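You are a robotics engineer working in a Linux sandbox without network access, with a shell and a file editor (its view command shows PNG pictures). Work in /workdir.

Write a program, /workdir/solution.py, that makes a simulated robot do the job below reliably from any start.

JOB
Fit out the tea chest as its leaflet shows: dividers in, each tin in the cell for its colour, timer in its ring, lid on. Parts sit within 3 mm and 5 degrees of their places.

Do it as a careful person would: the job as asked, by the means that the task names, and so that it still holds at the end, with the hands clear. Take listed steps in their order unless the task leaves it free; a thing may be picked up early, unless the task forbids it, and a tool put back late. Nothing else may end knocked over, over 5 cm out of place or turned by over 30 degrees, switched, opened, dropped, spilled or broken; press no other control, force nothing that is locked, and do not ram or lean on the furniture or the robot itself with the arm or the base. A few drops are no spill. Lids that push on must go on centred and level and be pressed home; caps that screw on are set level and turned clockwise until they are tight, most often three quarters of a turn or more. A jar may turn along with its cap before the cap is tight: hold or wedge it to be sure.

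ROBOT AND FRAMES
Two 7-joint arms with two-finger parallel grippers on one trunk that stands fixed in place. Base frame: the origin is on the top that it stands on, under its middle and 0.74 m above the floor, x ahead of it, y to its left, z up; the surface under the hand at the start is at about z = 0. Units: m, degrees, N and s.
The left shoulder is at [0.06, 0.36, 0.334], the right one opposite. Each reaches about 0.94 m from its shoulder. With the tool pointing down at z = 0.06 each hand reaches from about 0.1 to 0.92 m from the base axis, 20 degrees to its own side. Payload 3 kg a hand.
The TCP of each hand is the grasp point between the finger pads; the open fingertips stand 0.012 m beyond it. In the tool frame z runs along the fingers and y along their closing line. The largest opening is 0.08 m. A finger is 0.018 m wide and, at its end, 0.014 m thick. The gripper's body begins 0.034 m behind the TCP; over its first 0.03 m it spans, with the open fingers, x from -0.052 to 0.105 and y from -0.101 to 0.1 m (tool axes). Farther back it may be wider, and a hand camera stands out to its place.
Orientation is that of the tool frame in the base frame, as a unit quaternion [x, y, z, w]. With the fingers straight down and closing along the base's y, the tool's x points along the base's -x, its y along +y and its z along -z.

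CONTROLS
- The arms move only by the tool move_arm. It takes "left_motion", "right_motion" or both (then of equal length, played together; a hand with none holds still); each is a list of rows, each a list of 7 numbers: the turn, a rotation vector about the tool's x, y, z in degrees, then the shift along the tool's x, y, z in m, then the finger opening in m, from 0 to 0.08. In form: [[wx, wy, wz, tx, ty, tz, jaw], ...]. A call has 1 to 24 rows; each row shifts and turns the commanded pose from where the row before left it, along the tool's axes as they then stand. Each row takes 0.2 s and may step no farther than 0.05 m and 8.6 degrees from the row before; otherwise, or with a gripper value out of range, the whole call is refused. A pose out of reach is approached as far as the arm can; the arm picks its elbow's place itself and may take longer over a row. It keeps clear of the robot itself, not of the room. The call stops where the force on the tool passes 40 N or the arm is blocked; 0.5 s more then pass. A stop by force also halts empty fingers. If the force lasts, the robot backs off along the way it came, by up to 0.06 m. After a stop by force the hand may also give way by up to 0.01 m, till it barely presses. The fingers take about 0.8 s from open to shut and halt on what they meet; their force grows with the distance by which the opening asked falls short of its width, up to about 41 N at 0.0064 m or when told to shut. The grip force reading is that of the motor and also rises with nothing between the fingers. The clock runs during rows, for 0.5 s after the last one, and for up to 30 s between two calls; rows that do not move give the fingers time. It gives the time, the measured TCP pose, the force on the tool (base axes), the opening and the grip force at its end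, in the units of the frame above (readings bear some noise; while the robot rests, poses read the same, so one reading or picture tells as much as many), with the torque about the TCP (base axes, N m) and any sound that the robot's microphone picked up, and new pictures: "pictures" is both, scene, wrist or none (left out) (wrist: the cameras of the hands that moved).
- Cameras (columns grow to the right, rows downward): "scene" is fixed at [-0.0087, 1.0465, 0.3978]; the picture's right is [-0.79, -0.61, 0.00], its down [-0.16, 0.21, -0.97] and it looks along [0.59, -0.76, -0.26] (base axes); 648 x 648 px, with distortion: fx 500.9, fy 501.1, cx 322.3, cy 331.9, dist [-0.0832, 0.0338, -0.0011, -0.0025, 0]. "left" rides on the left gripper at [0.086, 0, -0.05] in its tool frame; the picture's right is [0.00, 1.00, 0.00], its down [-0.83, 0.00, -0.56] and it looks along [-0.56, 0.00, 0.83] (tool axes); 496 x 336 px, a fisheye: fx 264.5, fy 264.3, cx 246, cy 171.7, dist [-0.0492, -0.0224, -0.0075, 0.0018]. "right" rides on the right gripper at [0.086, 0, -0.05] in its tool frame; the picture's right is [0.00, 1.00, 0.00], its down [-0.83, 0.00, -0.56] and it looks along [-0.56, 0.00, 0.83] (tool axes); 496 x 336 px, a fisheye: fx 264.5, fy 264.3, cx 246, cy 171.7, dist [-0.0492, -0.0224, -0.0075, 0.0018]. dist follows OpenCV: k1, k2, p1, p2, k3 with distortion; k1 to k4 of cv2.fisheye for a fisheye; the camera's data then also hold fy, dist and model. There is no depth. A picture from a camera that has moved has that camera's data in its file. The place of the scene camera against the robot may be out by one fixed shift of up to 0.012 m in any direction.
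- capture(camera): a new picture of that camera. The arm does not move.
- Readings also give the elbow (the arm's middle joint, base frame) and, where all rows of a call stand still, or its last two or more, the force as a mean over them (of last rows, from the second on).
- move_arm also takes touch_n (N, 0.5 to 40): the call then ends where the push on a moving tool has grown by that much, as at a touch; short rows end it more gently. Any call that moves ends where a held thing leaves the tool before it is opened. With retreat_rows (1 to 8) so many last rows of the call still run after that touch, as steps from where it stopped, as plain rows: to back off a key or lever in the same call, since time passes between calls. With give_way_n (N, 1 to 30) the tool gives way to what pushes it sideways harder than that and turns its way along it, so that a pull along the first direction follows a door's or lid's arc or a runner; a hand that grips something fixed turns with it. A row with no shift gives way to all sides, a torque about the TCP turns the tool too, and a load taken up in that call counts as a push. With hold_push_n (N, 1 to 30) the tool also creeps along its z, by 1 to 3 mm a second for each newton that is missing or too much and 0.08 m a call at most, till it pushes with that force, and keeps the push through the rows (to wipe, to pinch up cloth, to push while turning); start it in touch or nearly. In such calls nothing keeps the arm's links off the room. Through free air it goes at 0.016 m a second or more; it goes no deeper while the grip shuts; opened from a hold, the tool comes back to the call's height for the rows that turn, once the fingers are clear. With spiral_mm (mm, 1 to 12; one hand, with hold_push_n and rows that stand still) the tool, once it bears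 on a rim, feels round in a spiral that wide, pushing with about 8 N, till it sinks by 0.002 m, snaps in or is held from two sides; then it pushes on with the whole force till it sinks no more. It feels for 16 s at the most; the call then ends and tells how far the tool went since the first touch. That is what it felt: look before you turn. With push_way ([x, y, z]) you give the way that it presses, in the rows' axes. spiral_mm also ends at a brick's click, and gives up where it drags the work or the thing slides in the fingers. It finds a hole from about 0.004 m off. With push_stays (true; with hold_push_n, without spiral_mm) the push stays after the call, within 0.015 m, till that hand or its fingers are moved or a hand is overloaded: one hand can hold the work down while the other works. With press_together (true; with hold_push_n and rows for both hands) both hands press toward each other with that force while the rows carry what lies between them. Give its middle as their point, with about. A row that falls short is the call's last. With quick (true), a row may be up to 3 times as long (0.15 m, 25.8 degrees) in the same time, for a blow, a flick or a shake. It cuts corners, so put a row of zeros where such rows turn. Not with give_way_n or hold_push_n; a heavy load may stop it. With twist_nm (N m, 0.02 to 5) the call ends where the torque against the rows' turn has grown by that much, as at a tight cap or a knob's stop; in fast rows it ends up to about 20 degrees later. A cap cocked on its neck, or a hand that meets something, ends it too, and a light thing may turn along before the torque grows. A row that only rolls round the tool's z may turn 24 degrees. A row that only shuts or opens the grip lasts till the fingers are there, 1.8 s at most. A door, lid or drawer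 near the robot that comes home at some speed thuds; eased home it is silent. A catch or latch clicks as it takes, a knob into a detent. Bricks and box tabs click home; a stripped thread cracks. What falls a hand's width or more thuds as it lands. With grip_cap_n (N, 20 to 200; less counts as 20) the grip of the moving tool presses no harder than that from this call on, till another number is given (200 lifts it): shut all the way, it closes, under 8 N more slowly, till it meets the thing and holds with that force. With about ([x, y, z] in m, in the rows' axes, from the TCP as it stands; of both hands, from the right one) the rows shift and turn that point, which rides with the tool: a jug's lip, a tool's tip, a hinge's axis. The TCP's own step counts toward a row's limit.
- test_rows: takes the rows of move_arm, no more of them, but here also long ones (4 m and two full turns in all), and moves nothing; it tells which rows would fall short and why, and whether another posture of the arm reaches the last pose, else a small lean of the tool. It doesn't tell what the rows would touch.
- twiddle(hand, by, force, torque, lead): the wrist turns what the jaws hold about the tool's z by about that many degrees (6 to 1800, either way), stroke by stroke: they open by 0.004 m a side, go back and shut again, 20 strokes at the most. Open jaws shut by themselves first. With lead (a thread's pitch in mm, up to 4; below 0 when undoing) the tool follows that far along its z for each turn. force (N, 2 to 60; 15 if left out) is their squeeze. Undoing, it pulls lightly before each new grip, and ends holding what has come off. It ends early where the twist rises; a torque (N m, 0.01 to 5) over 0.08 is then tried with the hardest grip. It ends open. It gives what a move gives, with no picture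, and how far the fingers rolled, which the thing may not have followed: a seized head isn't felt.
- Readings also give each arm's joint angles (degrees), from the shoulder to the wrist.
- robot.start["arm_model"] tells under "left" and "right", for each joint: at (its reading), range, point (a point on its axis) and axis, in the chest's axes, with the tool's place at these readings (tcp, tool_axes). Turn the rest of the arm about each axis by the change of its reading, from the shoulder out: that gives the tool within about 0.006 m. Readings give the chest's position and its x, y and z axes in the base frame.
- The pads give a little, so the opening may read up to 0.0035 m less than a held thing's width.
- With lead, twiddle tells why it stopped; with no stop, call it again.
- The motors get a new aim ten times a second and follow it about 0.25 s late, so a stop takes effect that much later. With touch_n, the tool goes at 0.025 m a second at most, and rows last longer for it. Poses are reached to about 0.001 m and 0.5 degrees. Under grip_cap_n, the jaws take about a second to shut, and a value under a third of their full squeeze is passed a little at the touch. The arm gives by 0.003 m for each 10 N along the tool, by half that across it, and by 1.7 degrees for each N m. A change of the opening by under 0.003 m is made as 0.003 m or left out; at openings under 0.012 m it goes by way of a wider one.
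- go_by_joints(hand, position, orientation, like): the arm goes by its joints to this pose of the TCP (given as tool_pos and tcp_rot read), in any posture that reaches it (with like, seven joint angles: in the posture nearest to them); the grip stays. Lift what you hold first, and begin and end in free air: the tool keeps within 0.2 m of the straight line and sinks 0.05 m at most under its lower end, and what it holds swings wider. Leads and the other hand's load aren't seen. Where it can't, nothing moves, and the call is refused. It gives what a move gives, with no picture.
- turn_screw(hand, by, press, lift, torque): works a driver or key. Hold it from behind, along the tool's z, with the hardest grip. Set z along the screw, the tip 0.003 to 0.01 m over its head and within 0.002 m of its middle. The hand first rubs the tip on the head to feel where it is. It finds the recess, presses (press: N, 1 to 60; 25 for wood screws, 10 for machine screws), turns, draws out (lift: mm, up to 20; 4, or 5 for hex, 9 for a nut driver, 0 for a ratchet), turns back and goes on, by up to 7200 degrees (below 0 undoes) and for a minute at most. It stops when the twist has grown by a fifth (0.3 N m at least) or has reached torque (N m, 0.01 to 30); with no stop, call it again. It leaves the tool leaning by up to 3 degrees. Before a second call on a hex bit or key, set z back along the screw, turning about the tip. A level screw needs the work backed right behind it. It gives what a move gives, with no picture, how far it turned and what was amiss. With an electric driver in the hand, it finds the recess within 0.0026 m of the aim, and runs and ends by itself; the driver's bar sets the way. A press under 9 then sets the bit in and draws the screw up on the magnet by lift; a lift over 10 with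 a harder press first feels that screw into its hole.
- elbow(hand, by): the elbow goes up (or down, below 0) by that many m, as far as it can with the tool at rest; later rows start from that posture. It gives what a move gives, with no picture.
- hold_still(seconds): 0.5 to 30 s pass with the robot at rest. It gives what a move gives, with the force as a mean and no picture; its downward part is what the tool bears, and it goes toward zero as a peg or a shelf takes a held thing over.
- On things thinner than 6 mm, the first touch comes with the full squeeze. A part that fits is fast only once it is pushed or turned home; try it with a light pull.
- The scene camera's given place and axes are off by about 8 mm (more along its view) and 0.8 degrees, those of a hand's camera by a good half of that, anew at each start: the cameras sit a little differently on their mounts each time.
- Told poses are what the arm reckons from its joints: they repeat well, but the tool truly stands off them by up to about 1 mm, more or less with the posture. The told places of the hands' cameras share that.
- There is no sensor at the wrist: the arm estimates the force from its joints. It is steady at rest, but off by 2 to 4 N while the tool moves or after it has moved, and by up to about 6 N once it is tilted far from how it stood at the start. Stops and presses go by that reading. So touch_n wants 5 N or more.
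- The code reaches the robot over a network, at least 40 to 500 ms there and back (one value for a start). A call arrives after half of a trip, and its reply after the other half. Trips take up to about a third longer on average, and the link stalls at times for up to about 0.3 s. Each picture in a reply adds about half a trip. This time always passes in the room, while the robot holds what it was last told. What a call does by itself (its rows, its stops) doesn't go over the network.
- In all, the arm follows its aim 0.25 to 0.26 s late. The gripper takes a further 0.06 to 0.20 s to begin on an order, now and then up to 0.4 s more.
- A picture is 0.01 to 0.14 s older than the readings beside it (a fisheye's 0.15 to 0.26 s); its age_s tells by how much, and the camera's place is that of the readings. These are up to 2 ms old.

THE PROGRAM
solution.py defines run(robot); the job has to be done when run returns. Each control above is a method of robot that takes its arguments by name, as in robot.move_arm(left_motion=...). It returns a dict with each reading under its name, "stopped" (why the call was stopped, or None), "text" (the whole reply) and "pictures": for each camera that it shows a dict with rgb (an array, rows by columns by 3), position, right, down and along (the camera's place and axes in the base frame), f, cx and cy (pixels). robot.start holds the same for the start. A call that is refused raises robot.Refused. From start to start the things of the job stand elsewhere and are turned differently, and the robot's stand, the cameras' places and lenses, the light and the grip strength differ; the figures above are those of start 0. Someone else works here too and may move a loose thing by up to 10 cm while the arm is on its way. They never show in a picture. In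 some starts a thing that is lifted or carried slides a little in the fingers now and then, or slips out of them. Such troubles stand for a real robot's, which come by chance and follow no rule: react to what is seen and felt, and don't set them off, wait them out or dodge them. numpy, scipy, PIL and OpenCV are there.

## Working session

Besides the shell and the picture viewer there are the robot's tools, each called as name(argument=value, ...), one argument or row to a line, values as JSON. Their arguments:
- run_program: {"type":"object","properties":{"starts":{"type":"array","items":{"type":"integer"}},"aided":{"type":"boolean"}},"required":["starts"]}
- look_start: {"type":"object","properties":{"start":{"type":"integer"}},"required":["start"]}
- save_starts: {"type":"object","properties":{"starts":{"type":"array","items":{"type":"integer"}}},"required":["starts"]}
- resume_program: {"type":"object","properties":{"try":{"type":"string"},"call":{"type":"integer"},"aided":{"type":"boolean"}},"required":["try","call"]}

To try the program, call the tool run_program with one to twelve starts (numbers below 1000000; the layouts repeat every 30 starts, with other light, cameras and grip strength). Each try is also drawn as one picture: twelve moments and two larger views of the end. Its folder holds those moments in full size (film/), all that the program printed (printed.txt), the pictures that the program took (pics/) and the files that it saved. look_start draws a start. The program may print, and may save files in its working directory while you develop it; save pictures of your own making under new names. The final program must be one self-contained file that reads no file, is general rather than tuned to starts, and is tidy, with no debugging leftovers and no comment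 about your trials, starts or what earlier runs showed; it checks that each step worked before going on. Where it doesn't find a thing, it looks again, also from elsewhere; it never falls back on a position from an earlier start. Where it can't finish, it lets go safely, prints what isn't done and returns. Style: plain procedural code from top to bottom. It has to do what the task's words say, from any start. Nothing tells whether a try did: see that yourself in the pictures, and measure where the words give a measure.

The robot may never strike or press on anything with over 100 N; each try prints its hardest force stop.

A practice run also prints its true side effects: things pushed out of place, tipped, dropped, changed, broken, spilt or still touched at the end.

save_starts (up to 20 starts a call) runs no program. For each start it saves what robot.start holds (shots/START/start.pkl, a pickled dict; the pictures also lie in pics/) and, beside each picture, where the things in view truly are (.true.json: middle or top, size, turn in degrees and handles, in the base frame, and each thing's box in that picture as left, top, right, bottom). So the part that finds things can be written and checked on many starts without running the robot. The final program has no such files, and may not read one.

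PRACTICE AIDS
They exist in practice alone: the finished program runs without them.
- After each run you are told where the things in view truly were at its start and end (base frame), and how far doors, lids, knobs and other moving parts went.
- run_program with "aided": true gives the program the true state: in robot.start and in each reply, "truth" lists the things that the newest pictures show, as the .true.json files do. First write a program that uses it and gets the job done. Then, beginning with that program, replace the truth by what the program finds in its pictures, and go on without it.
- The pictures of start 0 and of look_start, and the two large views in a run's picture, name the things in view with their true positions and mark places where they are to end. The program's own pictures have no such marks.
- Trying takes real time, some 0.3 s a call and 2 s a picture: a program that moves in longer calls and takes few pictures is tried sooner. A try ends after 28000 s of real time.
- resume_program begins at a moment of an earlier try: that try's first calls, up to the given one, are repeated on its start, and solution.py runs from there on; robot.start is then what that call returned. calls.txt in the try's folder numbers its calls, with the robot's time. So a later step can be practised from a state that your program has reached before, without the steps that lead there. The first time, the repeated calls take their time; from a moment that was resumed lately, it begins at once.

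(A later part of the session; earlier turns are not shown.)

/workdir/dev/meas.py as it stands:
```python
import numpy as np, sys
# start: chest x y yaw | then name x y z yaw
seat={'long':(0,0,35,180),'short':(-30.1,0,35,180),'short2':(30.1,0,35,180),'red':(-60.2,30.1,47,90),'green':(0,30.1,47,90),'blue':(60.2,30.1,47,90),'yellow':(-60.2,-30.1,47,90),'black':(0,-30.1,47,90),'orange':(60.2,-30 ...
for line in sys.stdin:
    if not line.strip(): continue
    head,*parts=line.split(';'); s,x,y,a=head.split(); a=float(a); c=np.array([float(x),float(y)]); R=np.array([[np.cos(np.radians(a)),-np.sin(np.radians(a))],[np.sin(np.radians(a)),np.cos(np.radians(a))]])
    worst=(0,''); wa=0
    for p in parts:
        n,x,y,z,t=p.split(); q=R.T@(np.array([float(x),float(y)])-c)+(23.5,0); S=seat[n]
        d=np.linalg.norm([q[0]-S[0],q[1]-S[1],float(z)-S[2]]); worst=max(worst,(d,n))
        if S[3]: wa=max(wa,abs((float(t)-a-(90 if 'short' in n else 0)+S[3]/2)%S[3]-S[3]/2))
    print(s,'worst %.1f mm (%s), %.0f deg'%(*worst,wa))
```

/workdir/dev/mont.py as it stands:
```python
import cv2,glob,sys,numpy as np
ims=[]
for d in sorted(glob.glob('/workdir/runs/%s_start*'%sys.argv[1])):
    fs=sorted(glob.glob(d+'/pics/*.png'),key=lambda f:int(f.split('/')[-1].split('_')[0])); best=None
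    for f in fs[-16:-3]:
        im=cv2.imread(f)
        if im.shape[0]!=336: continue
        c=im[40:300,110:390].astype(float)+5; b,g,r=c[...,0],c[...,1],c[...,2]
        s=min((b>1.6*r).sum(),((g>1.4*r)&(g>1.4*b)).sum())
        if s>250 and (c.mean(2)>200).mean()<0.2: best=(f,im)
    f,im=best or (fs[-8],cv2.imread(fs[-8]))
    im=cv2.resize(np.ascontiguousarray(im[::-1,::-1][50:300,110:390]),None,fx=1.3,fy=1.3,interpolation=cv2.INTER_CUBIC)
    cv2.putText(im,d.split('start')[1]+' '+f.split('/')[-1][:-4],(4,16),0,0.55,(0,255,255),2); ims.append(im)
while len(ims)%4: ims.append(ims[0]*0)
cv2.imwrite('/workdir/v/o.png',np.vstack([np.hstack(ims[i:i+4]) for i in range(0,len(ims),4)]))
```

View /workdir/runs/032_start105/film.png

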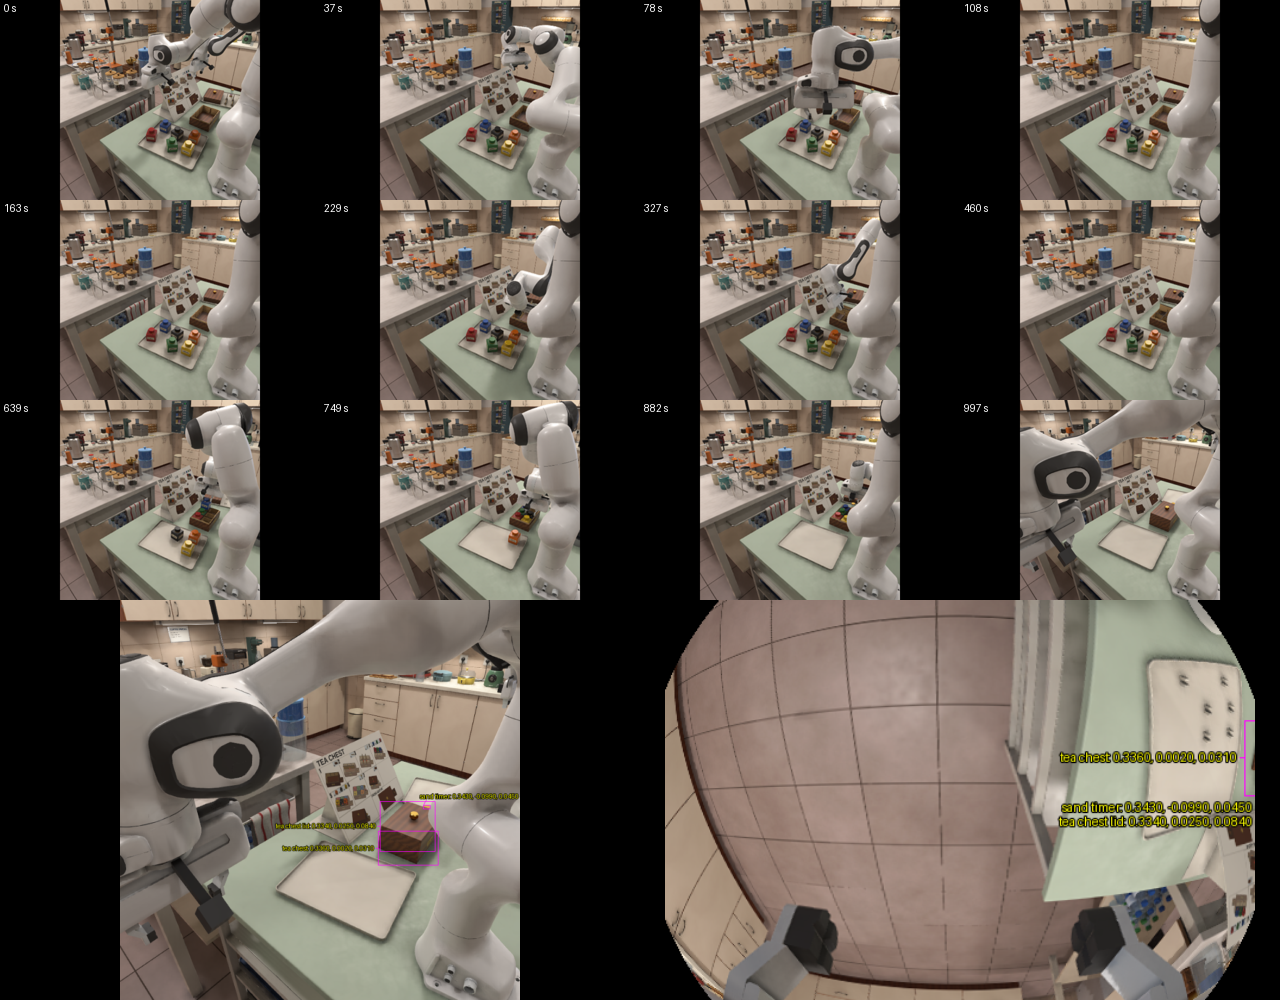

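run_program(
  starts=[116,117,118,119,120,121,122,123,124],
)

```text
start 116: the program ran to its end; ended at 1014 s after 647 calls; force stops 0; side effects: none; picture: runs/033_start116/film.png
truly, at the start (base frame, m): tea chest middle [0.332, 0.005, 0.031], turned -89.0 degrees; long divider middle [0.229, -0.401, 0.029], turned -74.0 degrees; short divider middle [0.265, -0.347, 0.029], turned 16.0 degrees; short divider middle [0.313, -0.333, 0.029], turned 16.0 degrees; red tea tin middle [0.403, 0.391, 0.041], turned 29.0 degrees; green tea tin middle [0.334, 0.348, 0.041], turned -78.0 degrees; blue tea tin middle [0.446, 0.274, 0.041], turned -78.0 degrees; yellow tea tin middle [0.222, 0.338, 0.041], turned 176.0 degrees; black tea tin middle [0.354, 0.255, 0.041], turned -78.0 degrees; orange tea tin middle [0.262, 0.235, 0.041], turned -78.0 degrees; sand timer middle [0.321, -0.455, 0.039], turned -74.0 degrees; tea chest lid middle [0.424, -0.333, 0.034], turned -74.0 degrees; tea chest leaflet middle [0.567, -0.033, 0.133], turned -86.0 degrees; parts tray middle [0.345, 0.315, 0.007], turned -78.0 degrees; instant coffee jar lid middle [0.92, 0.27, 0.256], turned 180.0 degrees; instant coffee jar middle [0.92, 0.27, 0.19], turned 180.0 degrees
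truly, at the end (base frame, m): tea chest middle [0.332, 0.006, 0.031], turned -89.0 degrees; long divider middle [0.332, 0.029, 0.035], turned 91.0 degrees; short divider middle [0.332, 0.059, 0.035], turned 91.0 degrees; red tea tin middle [0.361, 0.09, 0.047], turned -89.0 degrees; green tea tin middle [0.363, 0.03, 0.047], turned 0.0 degrees; yellow tea tin middle [0.301, 0.088, 0.047], turned -90.0 degrees; black tea tin middle [0.302, 0.029, 0.047], turned -180.0 degrees; sand timer middle [0.333, -0.094, 0.045], turned 32.0 degrees; tea chest lid middle [0.332, 0.028, 0.084], turned -89.0 degrees
green tin: the green tin slipped out of the fingers
The chest is fitted out.

start 117: the program ran to its end; ended at 1021 s after 504 calls; force stops 0; side effects: none; picture: runs/033_start117/film.png
truly, at the start (base frame, m): tea chest middle [0.361, -0.054, 0.031], turned -81.0 degrees; long divider middle [0.215, -0.392, 0.029], turned -79.0 degrees; short divider middle [0.256, -0.341, 0.029], turned 11.0 degrees; short divider middle [0.305, -0.331, 0.029], turned 11.0 degrees; red tea tin middle [0.436, 0.378, 0.041], turned 20.0 degrees; green tea tin middle [0.327, 0.341, 0.041], turned -178.0 degrees; blue tea tin middle [0.483, 0.288, 0.041], turned -87.0 degrees; yellow tea tin middle [0.253, 0.287, 0.041], turned -75.0 degrees; black tea tin middle [0.378, 0.261, 0.041], turned -168.0 degrees; orange tea tin middle [0.278, 0.194, 0.041], turned -75.0 degrees; sand timer middle [0.302, -0.454, 0.039], turned -79.0 degrees; tea chest lid middle [0.415, -0.341, 0.034], turned -79.0 degrees; parts tray middle [0.357, 0.279, 0.007], turned -75.0 degrees; tea chest leaflet middle [0.583, -0.054, 0.133], turned -90.0 degrees; filter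 jug lid middle [0.93, -0.06, 0.393], turned 40.0 degrees; filter hopper middle [0.93, -0.06, 0.313], turned 40.0 degrees
truly, at the end (base frame, m): tea chest middle [0.361, -0.054, 0.031], turned -82.0 degrees; long divider middle [0.358, -0.031, 0.035], turned 98.0 degrees; red tea tin middle [0.378, 0.033, 0.047], turned -82.0 degrees; green tea tin middle [0.388, -0.026, 0.047], turned 99.0 degrees; blue tea tin middle [0.395, -0.085, 0.047], turned -172.0 degrees; yellow tea tin middle [0.319, 0.025, 0.047], turned -81.0 degrees; black tea tin middle [0.328, -0.034, 0.047], turned 98.0 degrees; sand timer middle [0.375, -0.153, 0.045], turned 5.0 degrees; tea chest lid middle [0.357, -0.031, 0.084], turned -82.0 degrees
The chest is fitted out.

start 118: the program ran to its end; ended at 1052 s after 501 calls; force stops 0; side effects: none; picture: runs/033_start118/film.png
truly, at the start (base frame, m): tea chest middle [0.314, -0.007, 0.031], turned -89.0 degrees; long divider middle [0.22, -0.341, 0.029], turned -78.0 degrees; short divider middle [0.26, -0.29, 0.029], turned 12.0 degrees; short divider middle [0.309, -0.279, 0.029], turned 12.0 degrees; red tea tin middle [0.43, 0.422, 0.041], turned 160.0 degrees; green tea tin middle [0.317, 0.362, 0.041], turned -143.0 degrees; blue tea tin middle [0.469, 0.288, 0.041], turned -161.0 degrees; yellow tea tin middle [0.221, 0.305, 0.041], turned -98.0 degrees; black tea tin middle [0.354, 0.255, 0.041], turned -78.0 degrees; orange tea tin middle [0.262, 0.235, 0.041], turned -78.0 degrees; sand timer middle [0.506, -0.46, 0.035], turned 75.0 degrees; tea chest lid middle [0.419, -0.289, 0.034], turned -78.0 degrees; tea chest leaflet middle [0.585, 0.0, 0.133], turned -90.0 degrees; instant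 coffee jar lid middle [0.92, 0.27, 0.256], turned 180.0 degrees; parts tray middle [0.345, 0.315, 0.007], turned -78.0 degrees; instant coffee jar middle [0.92, 0.27, 0.19], turned 180.0 degrees
truly, at the end (base frame, m): tea chest middle [0.314, -0.007, 0.031], turned -89.0 degrees; long divider middle [0.313, 0.017, 0.035], turned 91.0 degrees; short divider middle [0.313, 0.046, 0.035], turned 91.0 degrees; red tea tin middle [0.343, 0.077, 0.047], turned 91.0 degrees; green tea tin middle [0.343, 0.017, 0.047], turned 91.0 degrees; yellow tea tin middle [0.283, 0.077, 0.047], turned -179.0 degrees; black tea tin middle [0.284, 0.017, 0.047], turned -180.0 degrees; sand timer middle [0.315, -0.107, 0.045], turned 166.0 degrees; tea chest lid middle [0.313, 0.016, 0.084], turned -89.0 degrees
The chest is fitted out.

start 119: the program ran to its end; ended at 1057 s after 579 calls; force stops 0; side effects: none; picture: runs/033_start119/film.png
truly, at the start (base frame, m): tea chest middle [0.295, 0.1, 0.031], turned -90.0 degrees; long divider middle [0.22, -0.241, 0.029], turned -78.0 degrees; short divider middle [0.26, -0.19, 0.029], turned 12.0 degrees; short divider middle [0.309, -0.179, 0.029], turned 12.0 degrees; red tea tin middle [0.426, 0.468, 0.041], turned -78.0 degrees; green tea tin middle [0.322, 0.495, 0.041], turned -77.0 degrees; blue tea tin middle [0.446, 0.374, 0.041], turned -78.0 degrees; yellow tea tin middle [0.224, 0.428, 0.041], turned -82.0 degrees; black tea tin middle [0.362, 0.378, 0.041], turned -177.0 degrees; orange tea tin middle [0.262, 0.335, 0.041], turned -78.0 degrees; sand timer middle [0.307, -0.302, 0.039], turned -78.0 degrees; tea chest lid middle [0.419, -0.189, 0.034], turned -78.0 degrees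; tea chest leaflet middle [0.585, 0.1, 0.133], turned -90.0 degrees; filter hopper middle [0.93, 0.09, 0.313], turned 40.0 degrees; water filter jug middle [0.946, 0.104, 0.225], turned 40.0 degrees; filter jug lid middle [0.93, 0.09, 0.393], turned 40.0 degrees
truly, at the end (base frame, m): tea chest middle [0.295, 0.1, 0.031], turned -90.0 degrees; long divider middle [0.295, 0.124, 0.035], turned -90.0 degrees; short divider middle [0.296, 0.154, 0.035], turned 90.0 degrees; red tea tin middle [0.325, 0.184, 0.047], turned 180.0 degrees; green tea tin middle [0.324, 0.124, 0.047], turned -180.0 degrees; yellow tea tin middle [0.266, 0.183, 0.047], turned -180.0 degrees; black tea tin middle [0.265, 0.124, 0.047], turned 90.0 degrees; sand timer middle [0.295, 0.0, 0.045], turned 27.0 degrees; tea chest lid middle [0.295, 0.124, 0.084], turned -90.0 degrees
long divider: the long divider slipped out of the fingers
black tin: the black tin slipped out of the fingers
The chest is fitted out.

start 120: the program ran to its end; ended at 1077 s after 577 calls; force stops 0; side effects: none; picture: runs/033_start120/film.png
truly, at the start (base frame, m): tea chest middle [0.326, 0.045, 0.031], turned -96.0 degrees; long divider middle [0.213, -0.307, 0.029], turned -77.0 degrees; red tea tin middle [0.446, 0.476, 0.041], turned 137.0 degrees; green tea tin middle [0.358, 0.447, 0.041], turned -23.0 degrees; blue tea tin middle [0.457, 0.341, 0.041], turned 103.0 degrees; yellow tea tin middle [0.261, 0.39, 0.041], turned -148.0 degrees; black tea tin middle [0.371, 0.309, 0.041], turned -80.0 degrees; orange tea tin middle [0.278, 0.292, 0.041], turned -80.0 degrees; tea chest lid middle [0.412, -0.251, 0.034], turned -77.0 degrees; tea chest leaflet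 middle [0.572, 0.041, 0.133], turned -89.0 degrees; filter hopper middle [0.93, 0.04, 0.313], turned 40.0 degrees; water filter jug middle [0.946, 0.054, 0.225], turned 40.0 degrees; filter jug lid middle [0.93, 0.04, 0.393], turned 40.0 degrees; coffee bean jar lid middle [0.92, 0.2, 0.256], turned 180.0 degrees; coffee bean jar middle [0.92, 0.2, 0.19], turned 180.0 degrees; parts tray middle [0.363, 0.37, 0.007], turned -80.0 degrees
truly, at the end (base frame, m): tea chest middle [0.326, 0.045, 0.031], turned -96.0 degrees; long divider middle [0.329, 0.069, 0.035], turned -96.0 degrees; short divider middle [0.332, 0.099, 0.035], turned 84.0 degrees; red tea tin middle [0.366, 0.125, 0.047], turned -6.0 degrees; green tea tin middle [0.359, 0.065, 0.047], turned -96.0 degrees; yellow tea tin middle [0.306, 0.132, 0.047], turned 84.0 degrees; black tea tin middle [0.299, 0.073, 0.047], turned 174.0 degrees; sand timer middle [0.315, -0.054, 0.045], turned 101.0 degrees; tea chest lid middle [0.329, 0.068, 0.084], turned -97.0 degrees
truly, parts that move: mill crank turns from 0 (shut) to 360 (open) degrees: 0 at the start, 0 to 0 on the way, 0 at the end
yellow tin: the yellow tin is not where it was
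black tin: the black tin slipped out of the fingers
lid: the lid slipped out of the fingers
The chest is fitted out.

start 121: the program ran to its end; ended at 1019 s after 504 calls; force stops 0; side effects: none; picture: runs/033_start121/film.png
truly, at the start (base frame, m): tea chest middle [0.341, -0.053, 0.031], turned -97.0 degrees; long divider middle [0.224, -0.442, 0.029], turned -74.0 degrees; short divider middle [0.261, -0.388, 0.029], turned 16.0 degrees; short divider middle [0.309, -0.374, 0.029], turned 16.0 degrees; red tea tin middle [0.474, 0.357, 0.041], turned 104.0 degrees; green tea tin middle [0.348, 0.358, 0.041], turned 36.0 degrees; blue tea tin middle [0.485, 0.246, 0.041], turned -61.0 degrees; yellow tea tin middle [0.246, 0.289, 0.041], turned -150.0 degrees; black tea tin middle [0.367, 0.169, 0.041], turned 3.0 degrees; orange tea tin middle [0.142, 0.192, 0.037], turned -89.0 degrees; sand timer middle [0.316, -0.497, 0.039], turned -74.0 degrees; tea chest lid middle [0.42, -0.376, 0.034], turned -74.0 degrees; tea chest leaflet middle [0.565, -0.076, 0.133], turned -86.0 degrees; filter jug lid middle [0.93, -0.06, 0.393], turned 40.0 degrees; filter hopper middle [0.93, -0.06, 0.313], turned 40.0 degrees; instant coffee jar lid middle [0.92, 0.22, 0.256], turned 180.0 degrees
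truly, at the end (base frame, m): tea chest middle [0.341, -0.053, 0.031], turned -97.0 degrees; long divider middle [0.344, -0.029, 0.035], turned 83.0 degrees; short divider middle [0.348, 0.001, 0.035], turned 83.0 degrees; red tea tin middle [0.38, 0.027, 0.047], turned -7.0 degrees; green tea tin middle [0.374, -0.032, 0.047], turned -97.0 degrees; yellow tea tin middle [0.32, 0.035, 0.047], turned 173.0 degrees; black tea tin middle [0.313, -0.025, 0.047], turned -97.0 degrees; sand timer middle [0.329, -0.152, 0.045], turned 8.0 degrees; tea chest lid middle [0.344, -0.029, 0.084], turned -97.0 degrees
The chest is fitted out.

start 122: the program ran to its end; ended at 1088 s after 531 calls; force stops 0; side effects: none; picture: runs/033_start122/film.png
truly, at the start (base frame, m): tea chest middle [0.338, -0.039, 0.031], turned -87.0 degrees; long divider middle [0.232, -0.408, 0.029], turned -78.0 degrees; short divider middle [0.272, -0.356, 0.029], turned 12.0 degrees; short divider middle [0.321, -0.346, 0.029], turned 12.0 degrees; red tea tin middle [0.426, 0.318, 0.041], turned -78.0 degrees; green tea tin middle [0.32, 0.347, 0.041], turned -161.0 degrees; blue tea tin middle [0.446, 0.224, 0.041], turned -78.0 degrees; black tea tin middle [0.369, 0.174, 0.041], turned -58.0 degrees; orange tea tin middle [0.262, 0.185, 0.041], turned -78.0 degrees; sand timer middle [0.32, -0.469, 0.039], turned -78.0 degrees; tea chest lid middle [0.431, -0.355, 0.034], turned -78.0 degrees; tea chest leaflet middle [0.596, -0.066, 0.133], turned -90.0 degrees; instant coffee jar lid middle [0.92, 0.22, 0.256], turned 180.0 degrees; instant coffee jar middle [0.92, 0.22, 0.19], turned 180.0 degrees; frappe glass middle [0.93, 0.39, 0.208], turned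 38.0 degrees; filter hopper middle [0.93, -0.06, 0.313], turned 40.0 degrees
truly, at the end (base frame, m): tea chest middle [0.337, -0.039, 0.031], turned -87.0 degrees; long divider middle [0.336, -0.015, 0.035], turned 93.0 degrees; red tea tin middle [0.364, 0.046, 0.047], turned -177.0 degrees; green tea tin middle [0.366, -0.013, 0.047], turned 93.0 degrees; yellow tea tin middle [0.303, 0.044, 0.047], turned -88.0 degrees; black tea tin middle [0.306, -0.016, 0.047], turned -87.0 degrees; sand timer middle [0.343, -0.139, 0.045], turned 15.0 degrees; tea chest lid middle [0.337, -0.015, 0.084], turned -87.0 degrees
red tin: the red tin is not where it was
The chest is fitted out.

start 123: the program ran to its end; ended at 1056 s after 515 calls; force stops 0; side effects: none; picture: runs/033_start123/film.png
truly, at the start (base frame, m): tea chest middle [0.295, 0.0, 0.031], turned -90.0 degrees; long divider middle [0.251, -0.408, 0.029], turned -71.0 degrees; short divider middle [0.285, -0.352, 0.029], turned 19.0 degrees; short divider middle [0.332, -0.336, 0.029], turned 19.0 degrees; red tea tin middle [0.427, 0.374, 0.041], turned -79.0 degrees; green tea tin middle [0.302, 0.398, 0.041], turned 126.0 degrees; blue tea tin middle [0.445, 0.279, 0.041], turned -79.0 degrees; yellow tea tin middle [0.212, 0.325, 0.041], turned -79.0 degrees; black tea tin middle [0.343, 0.225, 0.041], turned 118.0 degrees; orange tea tin middle [0.26, 0.232, 0.041], turned -2.0 degrees; sand timer middle [0.346, -0.458, 0.039], turned -71.0 degrees; tea chest lid middle [0.443, -0.332, 0.034], turned -71.0 degrees; tea chest leaflet middle [0.572, -0.025, 0.133], turned -83.0 degrees; parts tray middle [0.345, 0.323, 0.007], turned -79.0 degrees; instant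 coffee jar lid middle [0.92, 0.27, 0.256], turned 180.0 degrees; parts tray middle [0.372, -0.367, 0.01], turned -71.0 degrees
truly, at the end (base frame, m): tea chest middle [0.295, 0.0, 0.031], turned -90.0 degrees; long divider middle [0.295, 0.024, 0.035], turned 90.0 degrees; short divider middle [0.295, 0.054, 0.035], turned 90.0 degrees; red tea tin middle [0.325, 0.085, 0.047], turned 180.0 degrees; green tea tin middle [0.325, 0.025, 0.047], turned 0.0 degrees; yellow tea tin middle [0.265, 0.085, 0.047], turned -179.0 degrees; black tea tin middle [0.265, 0.024, 0.047], turned 90.0 degrees; sand timer middle [0.295, -0.1, 0.045], turned 19.0 degrees; tea chest lid middle [0.295, 0.023, 0.084], turned -90.0 degrees
The chest is fitted out.

start 124: the program ran to its end; ended at 1110 s after 514 calls; force stops 0; side effects: none; picture: runs/033_start124/film.png
truly, at the start (base frame, m): tea chest middle [0.4, 0.063, 0.031], turned -89.0 degrees; long divider middle [0.231, -0.309, 0.029], turned -78.0 degrees; short divider middle [0.271, -0.257, 0.029], turned 12.0 degrees; short divider middle [0.32, -0.247, 0.029], turned 12.0 degrees; red tea tin middle [0.407, 0.417, 0.041], turned 103.0 degrees; green tea tin middle [0.326, 0.459, 0.041], turned -175.0 degrees; blue tea tin middle [0.446, 0.324, 0.041], turned -78.0 degrees; yellow tea tin middle [0.251, 0.388, 0.041], turned 100.0 degrees; black tea tin middle [0.34, 0.369, 0.041], turned -75.0 degrees; orange tea tin middle [0.262, 0.285, 0.041], turned -78.0 degrees; sand timer middle [0.319, -0.37, 0.039], turned -78.0 degrees; tea chest lid middle [0.43, -0.256, 0.034], turned -78.0 degrees; tea chest leaflet middle [0.595, 0.034, 0.133], turned -90.0 degrees; parts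 tray middle [0.345, 0.365, 0.007], turned -78.0 degrees; filter hopper middle [0.93, 0.04, 0.313], turned 40.0 degrees; filter jug lid middle [0.93, 0.04, 0.393], turned 40.0 degrees
truly, at the end (base frame, m): tea chest middle [0.4, 0.063, 0.031], turned -88.0 degrees; long divider middle [0.4, 0.087, 0.035], turned -88.0 degrees; red tea tin middle [0.429, 0.148, 0.047], turned 2.0 degrees; green tea tin middle [0.43, 0.087, 0.047], turned 92.0 degrees; yellow tea tin middle [0.367, 0.146, 0.047], turned 1.0 degrees; black tea tin middle [0.37, 0.086, 0.047], turned -178.0 degrees; sand timer middle [0.403, -0.038, 0.045], turned 14.0 degrees; tea chest lid middle [0.4, 0.086, 0.084], turned -88.0 degrees
The chest is fitted out.
```

```bash
cd /workdir && md5sum solution.py dev/final_032.py && python dev/meas.py <<'E'
116 332 6 -89;long 332 29 35 91;short 332 59 35 1;red 361 90 47 -89;green 363 30 47 0;yellow 301 88 47 -90;black 302 29 47 -180;timer 333 -94 45 0;lid 332 28 84 -89
117 361 -54 -82;long 358 -31 35 98;red 378 33 47 -82;green 388 -26 47 99;blue 395 -85 47 -172;yellow 319 25 47 -81;black 328 -34 47 98;timer 375 -153 45 0;lid 357 -31 84 -82
118 314 -7 -89;long 313 17 35 91;short 313 46 35 1;red 343 77 47 91;green 343 17 47 91;yellow 283 77 47 -179;black 284 17 47 -180;timer 315 -107 45 0;lid 313 16 84 -89
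119 295 100 -90;long 295 124 35 -90;short 296 154 35 0;red 325 184 47 180;green 324 124 47 -180;yellow 266 183 47 -180;black 265 124 47 90;timer 295 0 45 0;lid 295 124 84 -90
120 326 45 -96;long 329 69 35 -96;short 332 99 35 -6;red 366 125 47 -6;green 359 65 47 -96;yellow 306 132 47 84;black 299 73 47 174;timer 315 -54 45 0;lid 329 68 84 -97
121 341 -53 -97;long 344 -29 35 83;short 348 1 35 -7;red 380 27 47 -7;green 374 -32 47 -97;yellow 320 35 47 173;black 313 -25 47 -97;timer 329 -152 45 0;lid 344 -29 84 -97
122 337 -39 -87;long 336 -15 35 93;red 364 46 47 -177;green 366 -13 47 93;yellow 303 44 47 -88;black 306 -16 47 -87;timer 343 -139 45 0;lid 337 -15 84 -87
123 295 0 -90;long 295 24 35 90;short 295 54 35 0;red 325 85 47 180;green 325 25 47 0;yellow 265 85 47 -179;black 265 24 47 90;timer 295 -100 45 0;lid 295 23 84 -90
124 400 63 -88;long 400 87 35 -88;red 429 148 47 2;green 430 87 47 92;yellow 367 146 47 1;black 370 86 47 -178;timer 403 -38 45 0;lid 400 86 84 -88
E
sed -i 's/fx=1.3,fy=1.3/fx=1.0,fy=1.0/; s/%4/%5/; s/i:i+4/i:i+5/; s/len(ims),4)/len(ims),5)/' dev/mont.py && python dev/mont.py 033
```

```text
bd1a8119b8919b7506062471f4a5bff7  solution.py
bd1a8119b8919b7506062471f4a5bff7  dev/final_032.py
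116 worst 1.6 mm (lid), 1 deg
117 worst 1.5 mm (blue), 1 deg
118 worst 1.1 mm (black), 1 deg
119 worst 1.3 mm (yellow), 0 deg
120 worst 1.6 mm (black), 1 deg
121 worst 1.8 mm (yellow), 0 deg
122 worst 1.3 mm (lid), 1 deg
123 worst 1.5 mm (green), 1 deg
124 worst 1.9 mm (red), 1 deg
```

View /workdir/v/o.png

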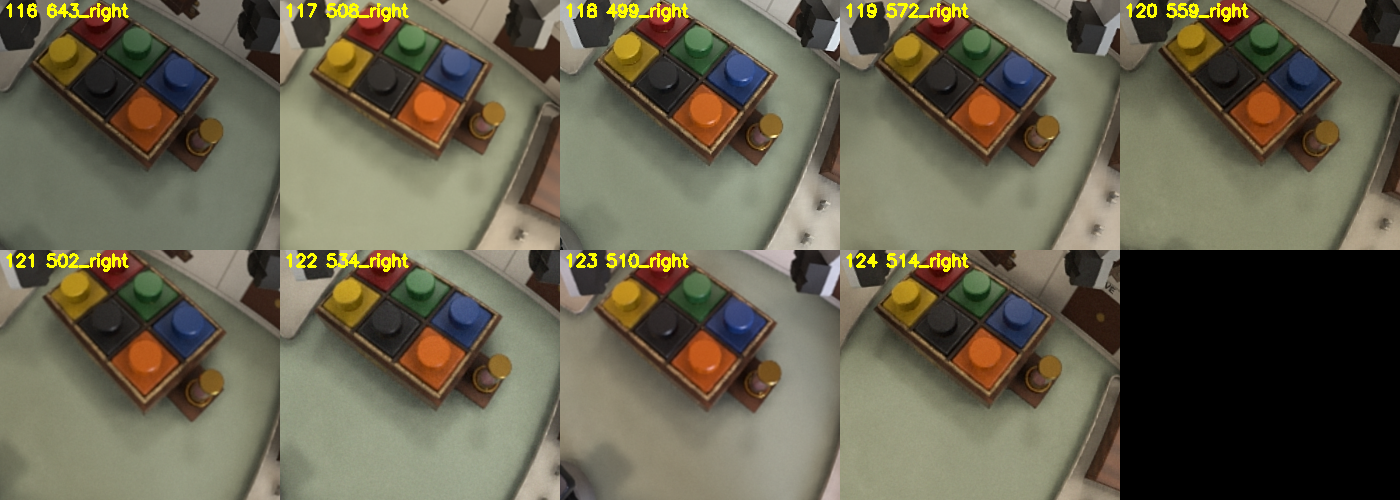

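run_program(
  starts=[125,126,127,128,129,130,131,132,133],
)

```text
start 125: the program ran to its end; ended at 1492 s after 882 calls; force stops 0; side effects: none; picture: runs/034_start125/film.png
truly, at the start (base frame, m): tea chest middle [0.355, -0.034, 0.031], turned -87.0 degrees; long divider middle [0.235, -0.409, 0.029], turned -76.0 degrees; short divider middle [0.274, -0.356, 0.029], turned 14.0 degrees; short divider middle [0.322, -0.343, 0.029], turned 14.0 degrees; red tea tin middle [0.447, 0.383, 0.041], turned -172.0 degrees; green tea tin middle [0.348, 0.313, 0.041], turned -78.0 degrees; blue tea tin middle [0.491, 0.269, 0.041], turned 107.0 degrees; yellow tea tin middle [0.224, 0.317, 0.041], turned -147.0 degrees; black tea tin middle [0.368, 0.219, 0.041], turned -78.0 degrees; orange tea tin middle [0.276, 0.199, 0.041], turned -78.0 degrees; sand timer middle [0.325, -0.466, 0.039], turned -76.0 degrees; tea chest lid middle [0.433, -0.348, 0.034], turned -76.0 degrees; tea chest leaflet middle [0.587, -0.054, 0.133], turned -88.0 degrees; instant coffee jar lid middle [0.92, 0.22, 0.256], turned 180.0 degrees; coffee bean jar lid middle [0.92, 0.1, 0.256], turned 180.0 degrees; instant coffee jar middle [0.92, 0.22, 0.19], turned 180.0 degrees
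truly, at the end (base frame, m): tea chest middle [0.355, -0.034, 0.031], turned -87.0 degrees; long divider middle [0.354, -0.01, 0.035], turned 93.0 degrees; red tea tin middle [0.38, 0.052, 0.047], turned 93.0 degrees; green tea tin middle [0.384, -0.008, 0.047], turned -176.0 degrees; yellow tea tin middle [0.322, 0.048, 0.047], turned 93.0 degrees; black tea tin middle [0.324, -0.011, 0.047], turned -177.0 degrees; sand timer middle [0.361, -0.134, 0.045], turned 3.0 degrees; tea chest lid middle [0.354, -0.01, 0.084], turned -87.0 degrees
blue tin: the blue tin slipped out of the fingers
orange tin: the orange tin slipped out of the fingers
orange tin: the orange tin is not where it was
lid: the lid did not go down
The chest is fitted out.

start 126: the program ran to its end; ended at 1028 s after 535 calls; force stops 0; side effects: none; picture: runs/034_start126/film.png
truly, at the start (base frame, m): tea chest middle [0.295, 0.05, 0.031], turned -90.0 degrees; short divider middle [0.306, -0.243, 0.029], turned 11.0 degrees; red tea tin middle [0.434, 0.49, 0.045], turned -137.0 degrees; green tea tin middle [0.356, 0.407, 0.041], turned -75.0 degrees; blue tea tin middle [0.472, 0.339, 0.041], turned -75.0 degrees; yellow tea tin middle [0.259, 0.406, 0.041], turned 84.0 degrees; black tea tin middle [0.406, 0.301, 0.041], turned 57.0 degrees; orange tea tin middle [0.291, 0.29, 0.041], turned -75.0 degrees; sand timer middle [0.303, -0.366, 0.039], turned -79.0 degrees; tea chest lid middle [0.416, -0.253, 0.034], turned -79.0 degrees; tea chest leaflet middle [0.584, 0.034, 0.133], turned -90.0 degrees; parts tray middle [0.369, 0.375, 0.007], turned -75.0 degrees; filter hopper middle [0.93, 0.04, 0.313], turned 40.0 degrees; water filter jug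 middle [0.946, 0.054, 0.225], turned 40.0 degrees; filter jug lid middle [0.93, 0.04, 0.393], turned 40.0 degrees; coffee bean jar lid middle [0.92, 0.2, 0.256], turned 180.0 degrees
truly, at the end (base frame, m): tea chest middle [0.295, 0.05, 0.031], turned -90.0 degrees; long divider middle [0.295, 0.074, 0.035], turned -90.0 degrees; red tea tin middle [0.326, 0.133, 0.047], turned -180.0 degrees; green tea tin middle [0.326, 0.075, 0.047], turned 180.0 degrees; yellow tea tin middle [0.265, 0.135, 0.047], turned 0.0 degrees; black tea tin middle [0.266, 0.073, 0.047], turned 0.0 degrees; sand timer middle [0.295, -0.05, 0.045], turned 27.0 degrees; tea chest lid middle [0.296, 0.074, 0.084], turned -90.0 degrees
first short divider: the hand did not get down to the first short divider
The chest is fitted out.

start 127: the program ran to its end; ended at 1160 s after 603 calls; force stops 0; side effects: none; picture: runs/034_start127/film.png
truly, at the start (base frame, m): tea chest middle [0.295, -0.05, 0.031], turned -90.0 degrees; long divider middle [0.233, -0.41, 0.029], turned -77.0 degrees; short divider middle [0.272, -0.358, 0.029], turned 13.0 degrees; short divider middle [0.321, -0.347, 0.029], turned 13.0 degrees; red tea tin middle [0.414, 0.388, 0.045], turned 52.0 degrees; green tea tin middle [0.361, 0.278, 0.041], turned -82.0 degrees; blue tea tin middle [0.441, 0.297, 0.041], turned 4.0 degrees; yellow tea tin middle [0.269, 0.277, 0.041], turned -88.0 degrees; black tea tin middle [0.371, 0.192, 0.041], turned -41.0 degrees; orange tea tin middle [0.266, 0.195, 0.041], turned -76.0 degrees; sand timer middle [0.399, -0.487, 0.039], turned 159.0 degrees; tea chest lid middle [0.431, -0.353, 0.034], turned -77.0 degrees; tea chest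 leaflet middle [0.591, -0.061, 0.133], turned -89.0 degrees; parts tray middle [0.348, 0.276, 0.007], turned -77.0 degrees; parts tray middle [0.358, -0.381, 0.01], turned -77.0 degrees; instant coffee jar lid middle [0.92, 0.22, 0.256], turned 180.0 degrees
truly, at the end (base frame, m): tea chest middle [0.295, -0.05, 0.031], turned -90.0 degrees; long divider middle [0.296, -0.026, 0.035], turned 90.0 degrees; red tea tin middle [0.326, 0.033, 0.047], turned 0.0 degrees; green tea tin middle [0.326, -0.025, 0.047], turned -179.0 degrees; yellow tea tin middle [0.266, 0.034, 0.047], turned 180.0 degrees; black tea tin middle [0.267, -0.026, 0.047], turned -90.0 degrees; sand timer middle [0.296, -0.15, 0.045], turned -110.0 degrees; tea chest lid middle [0.296, -0.027, 0.084], turned -90.0 degrees
red tin: the red tin is not where it was
orange tin: the orange tin is not where it was
The chest is fitted out.

start 128: the program ran to its end; ended at 1096 s after 532 calls; force stops 0; side effects: none; picture: runs/034_start128/film.png
truly, at the start (base frame, m): tea chest middle [0.363, 0.05, 0.031], turned -87.0 degrees; long divider middle [0.223, -0.31, 0.029], turned -77.0 degrees; red tea tin middle [0.445, 0.441, 0.041], turned 13.0 degrees; green tea tin middle [0.323, 0.421, 0.041], turned 163.0 degrees; blue tea tin middle [0.446, 0.324, 0.041], turned -78.0 degrees; yellow tea tin middle [0.232, 0.396, 0.041], turned -87.0 degrees; black tea tin middle [0.354, 0.305, 0.041], turned -78.0 degrees; orange tea tin middle [0.262, 0.285, 0.041], turned -78.0 degrees; tea chest lid middle [0.422, -0.256, 0.034], turned -77.0 degrees; tea chest leaflet middle [0.585, 0.035, 0.133], turned -89.0 degrees; filter hopper middle [0.93, 0.04,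 0.313], turned 40.0 degrees; water filter jug middle [0.946, 0.054, 0.225], turned 40.0 degrees; filter jug lid middle [0.93, 0.04, 0.393], turned 40.0 degrees; parts tray middle [0.345, 0.365, 0.007], turned -78.0 degrees; coffee bean jar lid middle [0.92, 0.2, 0.256], turned 180.0 degrees; coffee bean jar middle [0.92, 0.2, 0.19], turned 180.0 degrees
truly, at the end (base frame, m): tea chest middle [0.363, 0.05, 0.031], turned -87.0 degrees; long divider middle [0.362, 0.073, 0.035], turned -87.0 degrees; red tea tin middle [0.389, 0.136, 0.047], turned -87.0 degrees; green tea tin middle [0.393, 0.075, 0.047], turned 93.0 degrees; yellow tea tin middle [0.33, 0.132, 0.047], turned -177.0 degrees; black tea tin middle [0.332, 0.073, 0.047], turned -178.0 degrees; sand timer middle [0.369, -0.05, 0.045], turned 16.0 degrees; tea chest lid middle [0.362, 0.073, 0.084], turned -87.0 degrees
truly, parts that move: mill crank turns from 0 (shut) to 360 (open) degrees: 0 at the start, 0 to 0 on the way, 0 at the end
yellow tin: the yellow tin is not where it was
The chest is fitted out.

start 129: the program ran to its end; ended at 1095 s after 542 calls; force stops 0; side effects: none; picture: runs/034_start129/film.png
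truly, at the start (base frame, m): tea chest middle [0.343, 0.144, 0.031], turned -94.0 degrees; long divider middle [0.211, -0.216, 0.029], turned -78.0 degrees; short divider middle [0.252, -0.165, 0.029], turned 12.0 degrees; short divider middle [0.301, -0.155, 0.029], turned 12.0 degrees; red tea tin middle [0.441, 0.596, 0.041], turned 106.0 degrees; green tea tin middle [0.328, 0.552, 0.041], turned -174.0 degrees; blue tea tin middle [0.495, 0.473, 0.041], turned -93.0 degrees; yellow tea tin middle [0.262, 0.488, 0.041], turned -77.0 degrees; black tea tin middle [0.376, 0.416, 0.041], turned -77.0 degrees; orange tea tin middle [0.284, 0.394, 0.041], turned -77.0 degrees; sand timer middle [0.373, -0.301, 0.039], turned -91.0 degrees; tea chest lid middle [0.411, -0.164, 0.034], turned -78.0 degrees; tea chest leaflet middle [0.579, 0.123, 0.133], turned -90.0 degrees; parts tray middle [0.366, 0.476, 0.007], turned -77.0 degrees; filter hopper middle [0.93, 0.14, 0.313], turned 40.0 degrees; water filter jug middle [0.946, 0.154, 0.225], turned 40.0 degrees
truly, at the end (base frame, m): tea chest middle [0.343, 0.145, 0.031], turned -94.0 degrees; long divider middle [0.344, 0.168, 0.035], turned -94.0 degrees; red tea tin middle [0.379, 0.227, 0.047], turned 86.0 degrees; green tea tin middle [0.375, 0.168, 0.047], turned 86.0 degrees; yellow tea tin middle [0.318, 0.23, 0.047], turned 176.0 degrees; black tea tin middle [0.314, 0.169, 0.047], turned 176.0 degrees; sand timer middle [0.336, 0.045, 0.045], turned 15.0 degrees; tea chest lid middle [0.345, 0.169, 0.084], turned -94.0 degrees
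red tin: the red tin is not where it was
The chest is fitted out.

start 130: the program ran to its end; ended at 1071 s after 531 calls; force stops 0; side effects: none; picture: runs/034_start130/film.png
truly, at the start (base frame, m): tea chest middle [0.316, 0.142, 0.031], turned -91.0 degrees; long divider middle [0.23, -0.239, 0.029], turned -73.0 degrees; short divider middle [0.265, -0.185, 0.029], turned 17.0 degrees; short divider middle [0.313, -0.17, 0.029], turned 17.0 degrees; red tea tin middle [0.379, 0.54, 0.041], turned -21.0 degrees; green tea tin middle [0.289, 0.503, 0.041], turned -156.0 degrees; blue tea tin middle [0.475, 0.441, 0.045], turned 155.0 degrees; yellow tea tin middle [0.207, 0.508, 0.045], turned -47.0 degrees; black tea tin middle [0.407, 0.424, 0.041], turned 105.0 degrees; orange tea tin middle [0.262, 0.385, 0.041], turned -78.0 degrees; sand timer middle [0.322, -0.293, 0.039], turned -73.0 degrees; tea chest lid middle [0.424, -0.169, 0.034], turned -73.0 degrees; tea chest leaflet middle [0.563, 0.133, 0.133], turned -85.0 degrees; parts tray middle [0.345, 0.465, 0.007], turned -78.0 degrees; filter hopper middle [0.93, 0.14, 0.313], turned 40.0 degrees; filter jug lid middle [0.93, 0.14, 0.393], turned 40.0 degrees
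truly, at the end (base frame, m): tea chest middle [0.316, 0.142, 0.031], turned -91.0 degrees; long divider middle [0.317, 0.166, 0.035], turned -91.0 degrees; red tea tin middle [0.347, 0.225, 0.047], turned 180.0 degrees; green tea tin middle [0.346, 0.166, 0.047], turned 89.0 degrees; yellow tea tin middle [0.287, 0.226, 0.047], turned 179.0 degrees; black tea tin middle [0.287, 0.166, 0.047], turned -1.0 degrees; tea chest lid middle [0.316, 0.166, 0.084], turned -91.0 degrees
blue tin: the blue tin is not where it was
The chest is fitted out.

start 131: the program ran to its end; ended at 1052 s after 566 calls; force stops 0; side effects: none; picture: runs/034_start131/film.png
truly, at the start (base frame, m): tea chest middle [0.295, 0.15, 0.031], turned -90.0 degrees; long divider middle [0.218, -0.206, 0.029], turned -76.0 degrees; short divider middle [0.257, -0.153, 0.029], turned 14.0 degrees; short divider middle [0.305, -0.141, 0.029], turned 14.0 degrees; red tea tin middle [0.436, 0.557, 0.041], turned 28.0 degrees; green tea tin middle [0.304, 0.513, 0.041], turned -99.0 degrees; blue tea tin middle [0.445, 0.425, 0.041], turned -78.0 degrees; yellow tea tin middle [0.22, 0.45, 0.041], turned -97.0 degrees; black tea tin middle [0.371, 0.44, 0.041], turned 78.0 degrees; orange tea tin middle [0.261, 0.385, 0.041], turned -78.0 degrees; sand timer middle [0.308, -0.264, 0.039], turned -76.0 degrees; tea chest lid middle [0.416, -0.146, 0.034], turned -76.0 degrees; tea chest leaflet middle [0.57, 0.149, 0.133], turned -88.0 degrees; parts tray middle [0.344, 0.466, 0.007], turned -78.0 degrees; filter jug lid middle [0.93, 0.14, 0.393], turned 40.0 degrees; filter hopper middle [0.93, 0.14, 0.313], turned 40.0 degrees
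truly, at the end (base frame, m): tea chest middle [0.295, 0.15, 0.031], turned -90.0 degrees; long divider middle [0.296, 0.174, 0.035], turned -90.0 degrees; red tea tin middle [0.326, 0.234, 0.047], turned 0.0 degrees; green tea tin middle [0.325, 0.175, 0.047], turned -180.0 degrees; yellow tea tin middle [0.266, 0.235, 0.047], turned -180.0 degrees; black tea tin middle [0.265, 0.174, 0.047], turned 0.0 degrees; sand timer middle [0.295, 0.049, 0.045], turned 14.0 degrees; tea chest lid middle [0.295, 0.174, 0.084], turned -90.0 degrees
black tin: the black tin did not go down
orange tin: the orange tin is not where it was
The chest is fitted out.

start 132: the program ran to its end; ended at 1040 s after 517 calls; force stops 0; side effects: none; picture: runs/034_start132/film.png
truly, at the start (base frame, m): tea chest middle [0.341, 0.15, 0.031], turned -81.0 degrees; long divider middle [0.212, -0.203, 0.029], turned -78.0 degrees; short divider middle [0.253, -0.152, 0.029], turned 12.0 degrees; short divider middle [0.302, -0.142, 0.029], turned 12.0 degrees; red tea tin middle [0.426, 0.518, 0.041], turned -78.0 degrees; green tea tin middle [0.334, 0.498, 0.041], turned -78.0 degrees; blue tea tin middle [0.446, 0.424, 0.041], turned -78.0 degrees; yellow tea tin middle [0.209, 0.505, 0.045], turned -136.0 degrees; black tea tin middle [0.354, 0.405, 0.041], turned -78.0 degrees; orange tea tin middle [0.262, 0.385, 0.041], turned -78.0 degrees; sand timer middle [0.325, -0.299, 0.039], turned 19.0 degrees; tea chest lid middle [0.412, -0.152, 0.034], turned -78.0 degrees; tea chest leaflet middle [0.58, 0.135, 0.133], turned -90.0 degrees; parts tray middle [0.345, 0.465, 0.007], turned -78.0 degrees; parts tray middle [0.338, -0.178, 0.01],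 turned -78.0 degrees
truly, at the end (base frame, m): tea chest middle [0.341, 0.15, 0.031], turned -81.0 degrees; long divider middle [0.337, 0.174, 0.035], turned -81.0 degrees; red tea tin middle [0.358, 0.238, 0.047], turned -170.0 degrees; green tea tin middle [0.366, 0.179, 0.047], turned -171.0 degrees; blue tea tin middle [0.376, 0.119, 0.047], turned -171.0 degrees; yellow tea tin middle [0.299, 0.229, 0.047], turned 99.0 degrees; black tea tin middle [0.307, 0.168, 0.047], turned -170.0 degrees; sand timer middle [0.358, 0.051, 0.045], turned 104.0 degrees; tea chest lid middle [0.338, 0.175, 0.084], turned -81.0 degrees
The chest is fitted out.

start 133: the program ran to its end; ended at 1074 s after 558 calls; force stops 0; side effects: none; picture: runs/034_start133/film.png
truly, at the start (base frame, m): tea chest middle [0.295, -0.05, 0.031], turned -90.0 degrees; long divider middle [0.228, -0.423, 0.029], turned -76.0 degrees; short divider middle [0.266, -0.371, 0.029], turned 14.0 degrees; short divider middle [0.315, -0.358, 0.029], turned 14.0 degrees; red tea tin middle [0.432, 0.328, 0.041], turned -77.0 degrees; green tea tin middle [0.341, 0.306, 0.041], turned -77.0 degrees; blue tea tin middle [0.455, 0.235, 0.041], turned -77.0 degrees; yellow tea tin middle [0.233, 0.32, 0.041], turned -154.0 degrees; black tea tin middle [0.376, 0.201, 0.041], turned -84.0 degrees; orange tea tin middle [0.272, 0.191, 0.041], turned -77.0 degrees; sand timer middle [0.318, -0.481, 0.039], turned -76.0 degrees; tea chest lid middle [0.425, -0.364, 0.034], turned -76.0 degrees; tea chest leaflet middle [0.581, -0.07, 0.133], turned -88.0 degrees; parts tray middle [0.353, 0.273, 0.007], turned -77.0 degrees; parts tray middle [0.352, -0.393,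 0.01], turned -76.0 degrees; filter hopper middle [0.93, -0.06, 0.313], turned 40.0 degrees
truly, at the end (base frame, m): tea chest middle [0.295, -0.05, 0.031], turned -90.0 degrees; long divider middle [0.296, -0.027, 0.035], turned 90.0 degrees; short divider middle [0.295, 0.003, 0.035], turned 90.0 degrees; red tea tin middle [0.325, 0.033, 0.047], turned -180.0 degrees; green tea tin middle [0.325, -0.026, 0.047], turned -180.0 degrees; yellow tea tin middle [0.266, 0.034, 0.047], turned 90.0 degrees; black tea tin middle [0.265, -0.028, 0.047], turned -180.0 degrees; sand timer middle [0.295, -0.151, 0.045], turned 29.0 degrees; tea chest lid middle [0.295, -0.027, 0.084], turned -90.0 degrees
second short divider: the second short divider slipped out of the fingers
The chest is fitted out.
```

```bash
cd /workdir && md5sum solution.py && python dev/meas.py <<'E'
125 355 -34 -87;long 354 -10 35 93;red 380 52 47 93;green 384 -8 47 -176;yellow 322 48 47 93;black 324 -11 47 -177;timer 361 -134 45 0;lid 354 -10 84 -87
126 295 50 -90;long 295 74 35 -90;red 326 133 47 -180;green 326 75 47 180;yellow 265 135 47 0;black 266 73 47 0;timer 295 -50 45 0;lid 296 74 84 -90
127 295 -50 -90;long 296 -26 35 90;red 326 33 47 0;green 326 -25 47 -179;yellow 266 34 47 180;black 267 -26 47 -90;timer 296 -150 45 0;lid 296 -27 84 -90
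128 363 50 -87;long 362 73 35 -87;red 389 136 47 -87;green 393 75 47 93;yellow 330 132 47 -177;black 332 73 47 -178;timer 369 -50 45 0;lid 362 73 84 -87
129 343 145 -94;long 344 168 35 -94;red 379 227 47 86;green 375 168 47 86;yellow 318 230 47 176;black 314 169 47 176;timer 336 45 45 0;lid 345 169 84 -94
130 316 142 -91;long 317 166 35 -91;red 347 225 47 180;green 346 166 47 89;yellow 287 226 47 179;black 287 166 47 -1;lid 316 166 84 -91
131 295 150 -90;long 296 174 35 -90;red 326 234 47 0;green 325 175 47 -180;yellow 266 235 47 -180;black 265 174 47 0;timer 295 49 45 0;lid 295 174 84 -90
132 341 150 -81;long 337 174 35 -81;red 358 238 47 -170;green 366 179 47 -171;blue 376 119 47 -171;yellow 299 229 47 99;black 307 168 47 -170;timer 358 51 45 0;lid 338 175 84 -81
133 295 -50 -90;long 296 -27 35 90;short 295 3 35 0;red 325 33 47 -180;green 325 -26 47 -180;yellow 266 34 47 90;black 265 -28 47 -180;timer 295 -151 45 0;lid 295 -27 84 -90
E
python dev/mont.py 034 && python - <<'P'
import cv2,glob,numpy as np
m=cv2.imread('/workdir/v/o.png'); f=sorted(glob.glob('/workdir/runs/034_start130/pics/*.png'))[-3]
im=np.ascontiguousarray(cv2.imread(f)[::-1,::-1][50:300,110:390]); cv2.putText(im,'130 END',(4,16),0,0.55,(0,255,255),2)
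m[250:,1120:]=im; cv2.imwrite('/workdir/v/o.png',m)
P
cat runs/03[234]_start*/printed.txt | grep -v "fitted out" | sed -E 's/^[a-z ]+: //; s/(first |second )?(long|short) divider/divider/; s/[a-z]+ tin/tin/' | sort | uniq -c; grep -l slipped runs/03[234]_start*/printed.txt | wc -l
```

```text
bd1a8119b8919b7506062471f4a5bff7  solution.py
125 worst 1.4 mm (yellow), 1 deg
126 worst 1.7 mm (green), 0 deg
127 worst 2.2 mm (black), 1 deg
128 worst 1.4 mm (yellow), 1 deg
129 worst 1.7 mm (green), 0 deg
130 worst 1.1 mm (green), 1 deg
131 worst 1.7 mm (yellow), 0 deg
132 worst 1.9 mm (lid), 1 deg
133 worst 1.5 mm (black), 0 deg
      1 the divider did not go down
      2 the divider is not where it was
      4 the divider slipped out of the fingers
      1 the hand did not get down to the divider
      1 the lid did not go down
      1 the lid is not where it was
      1 the lid slipped out of the fingers
      2 the tin did not get down to the chest
      1 the tin did not go down
     11 the tin is not where it was
      9 the tin slipped out of the fingers
      1 there is no way to a free place for the tin
9
```

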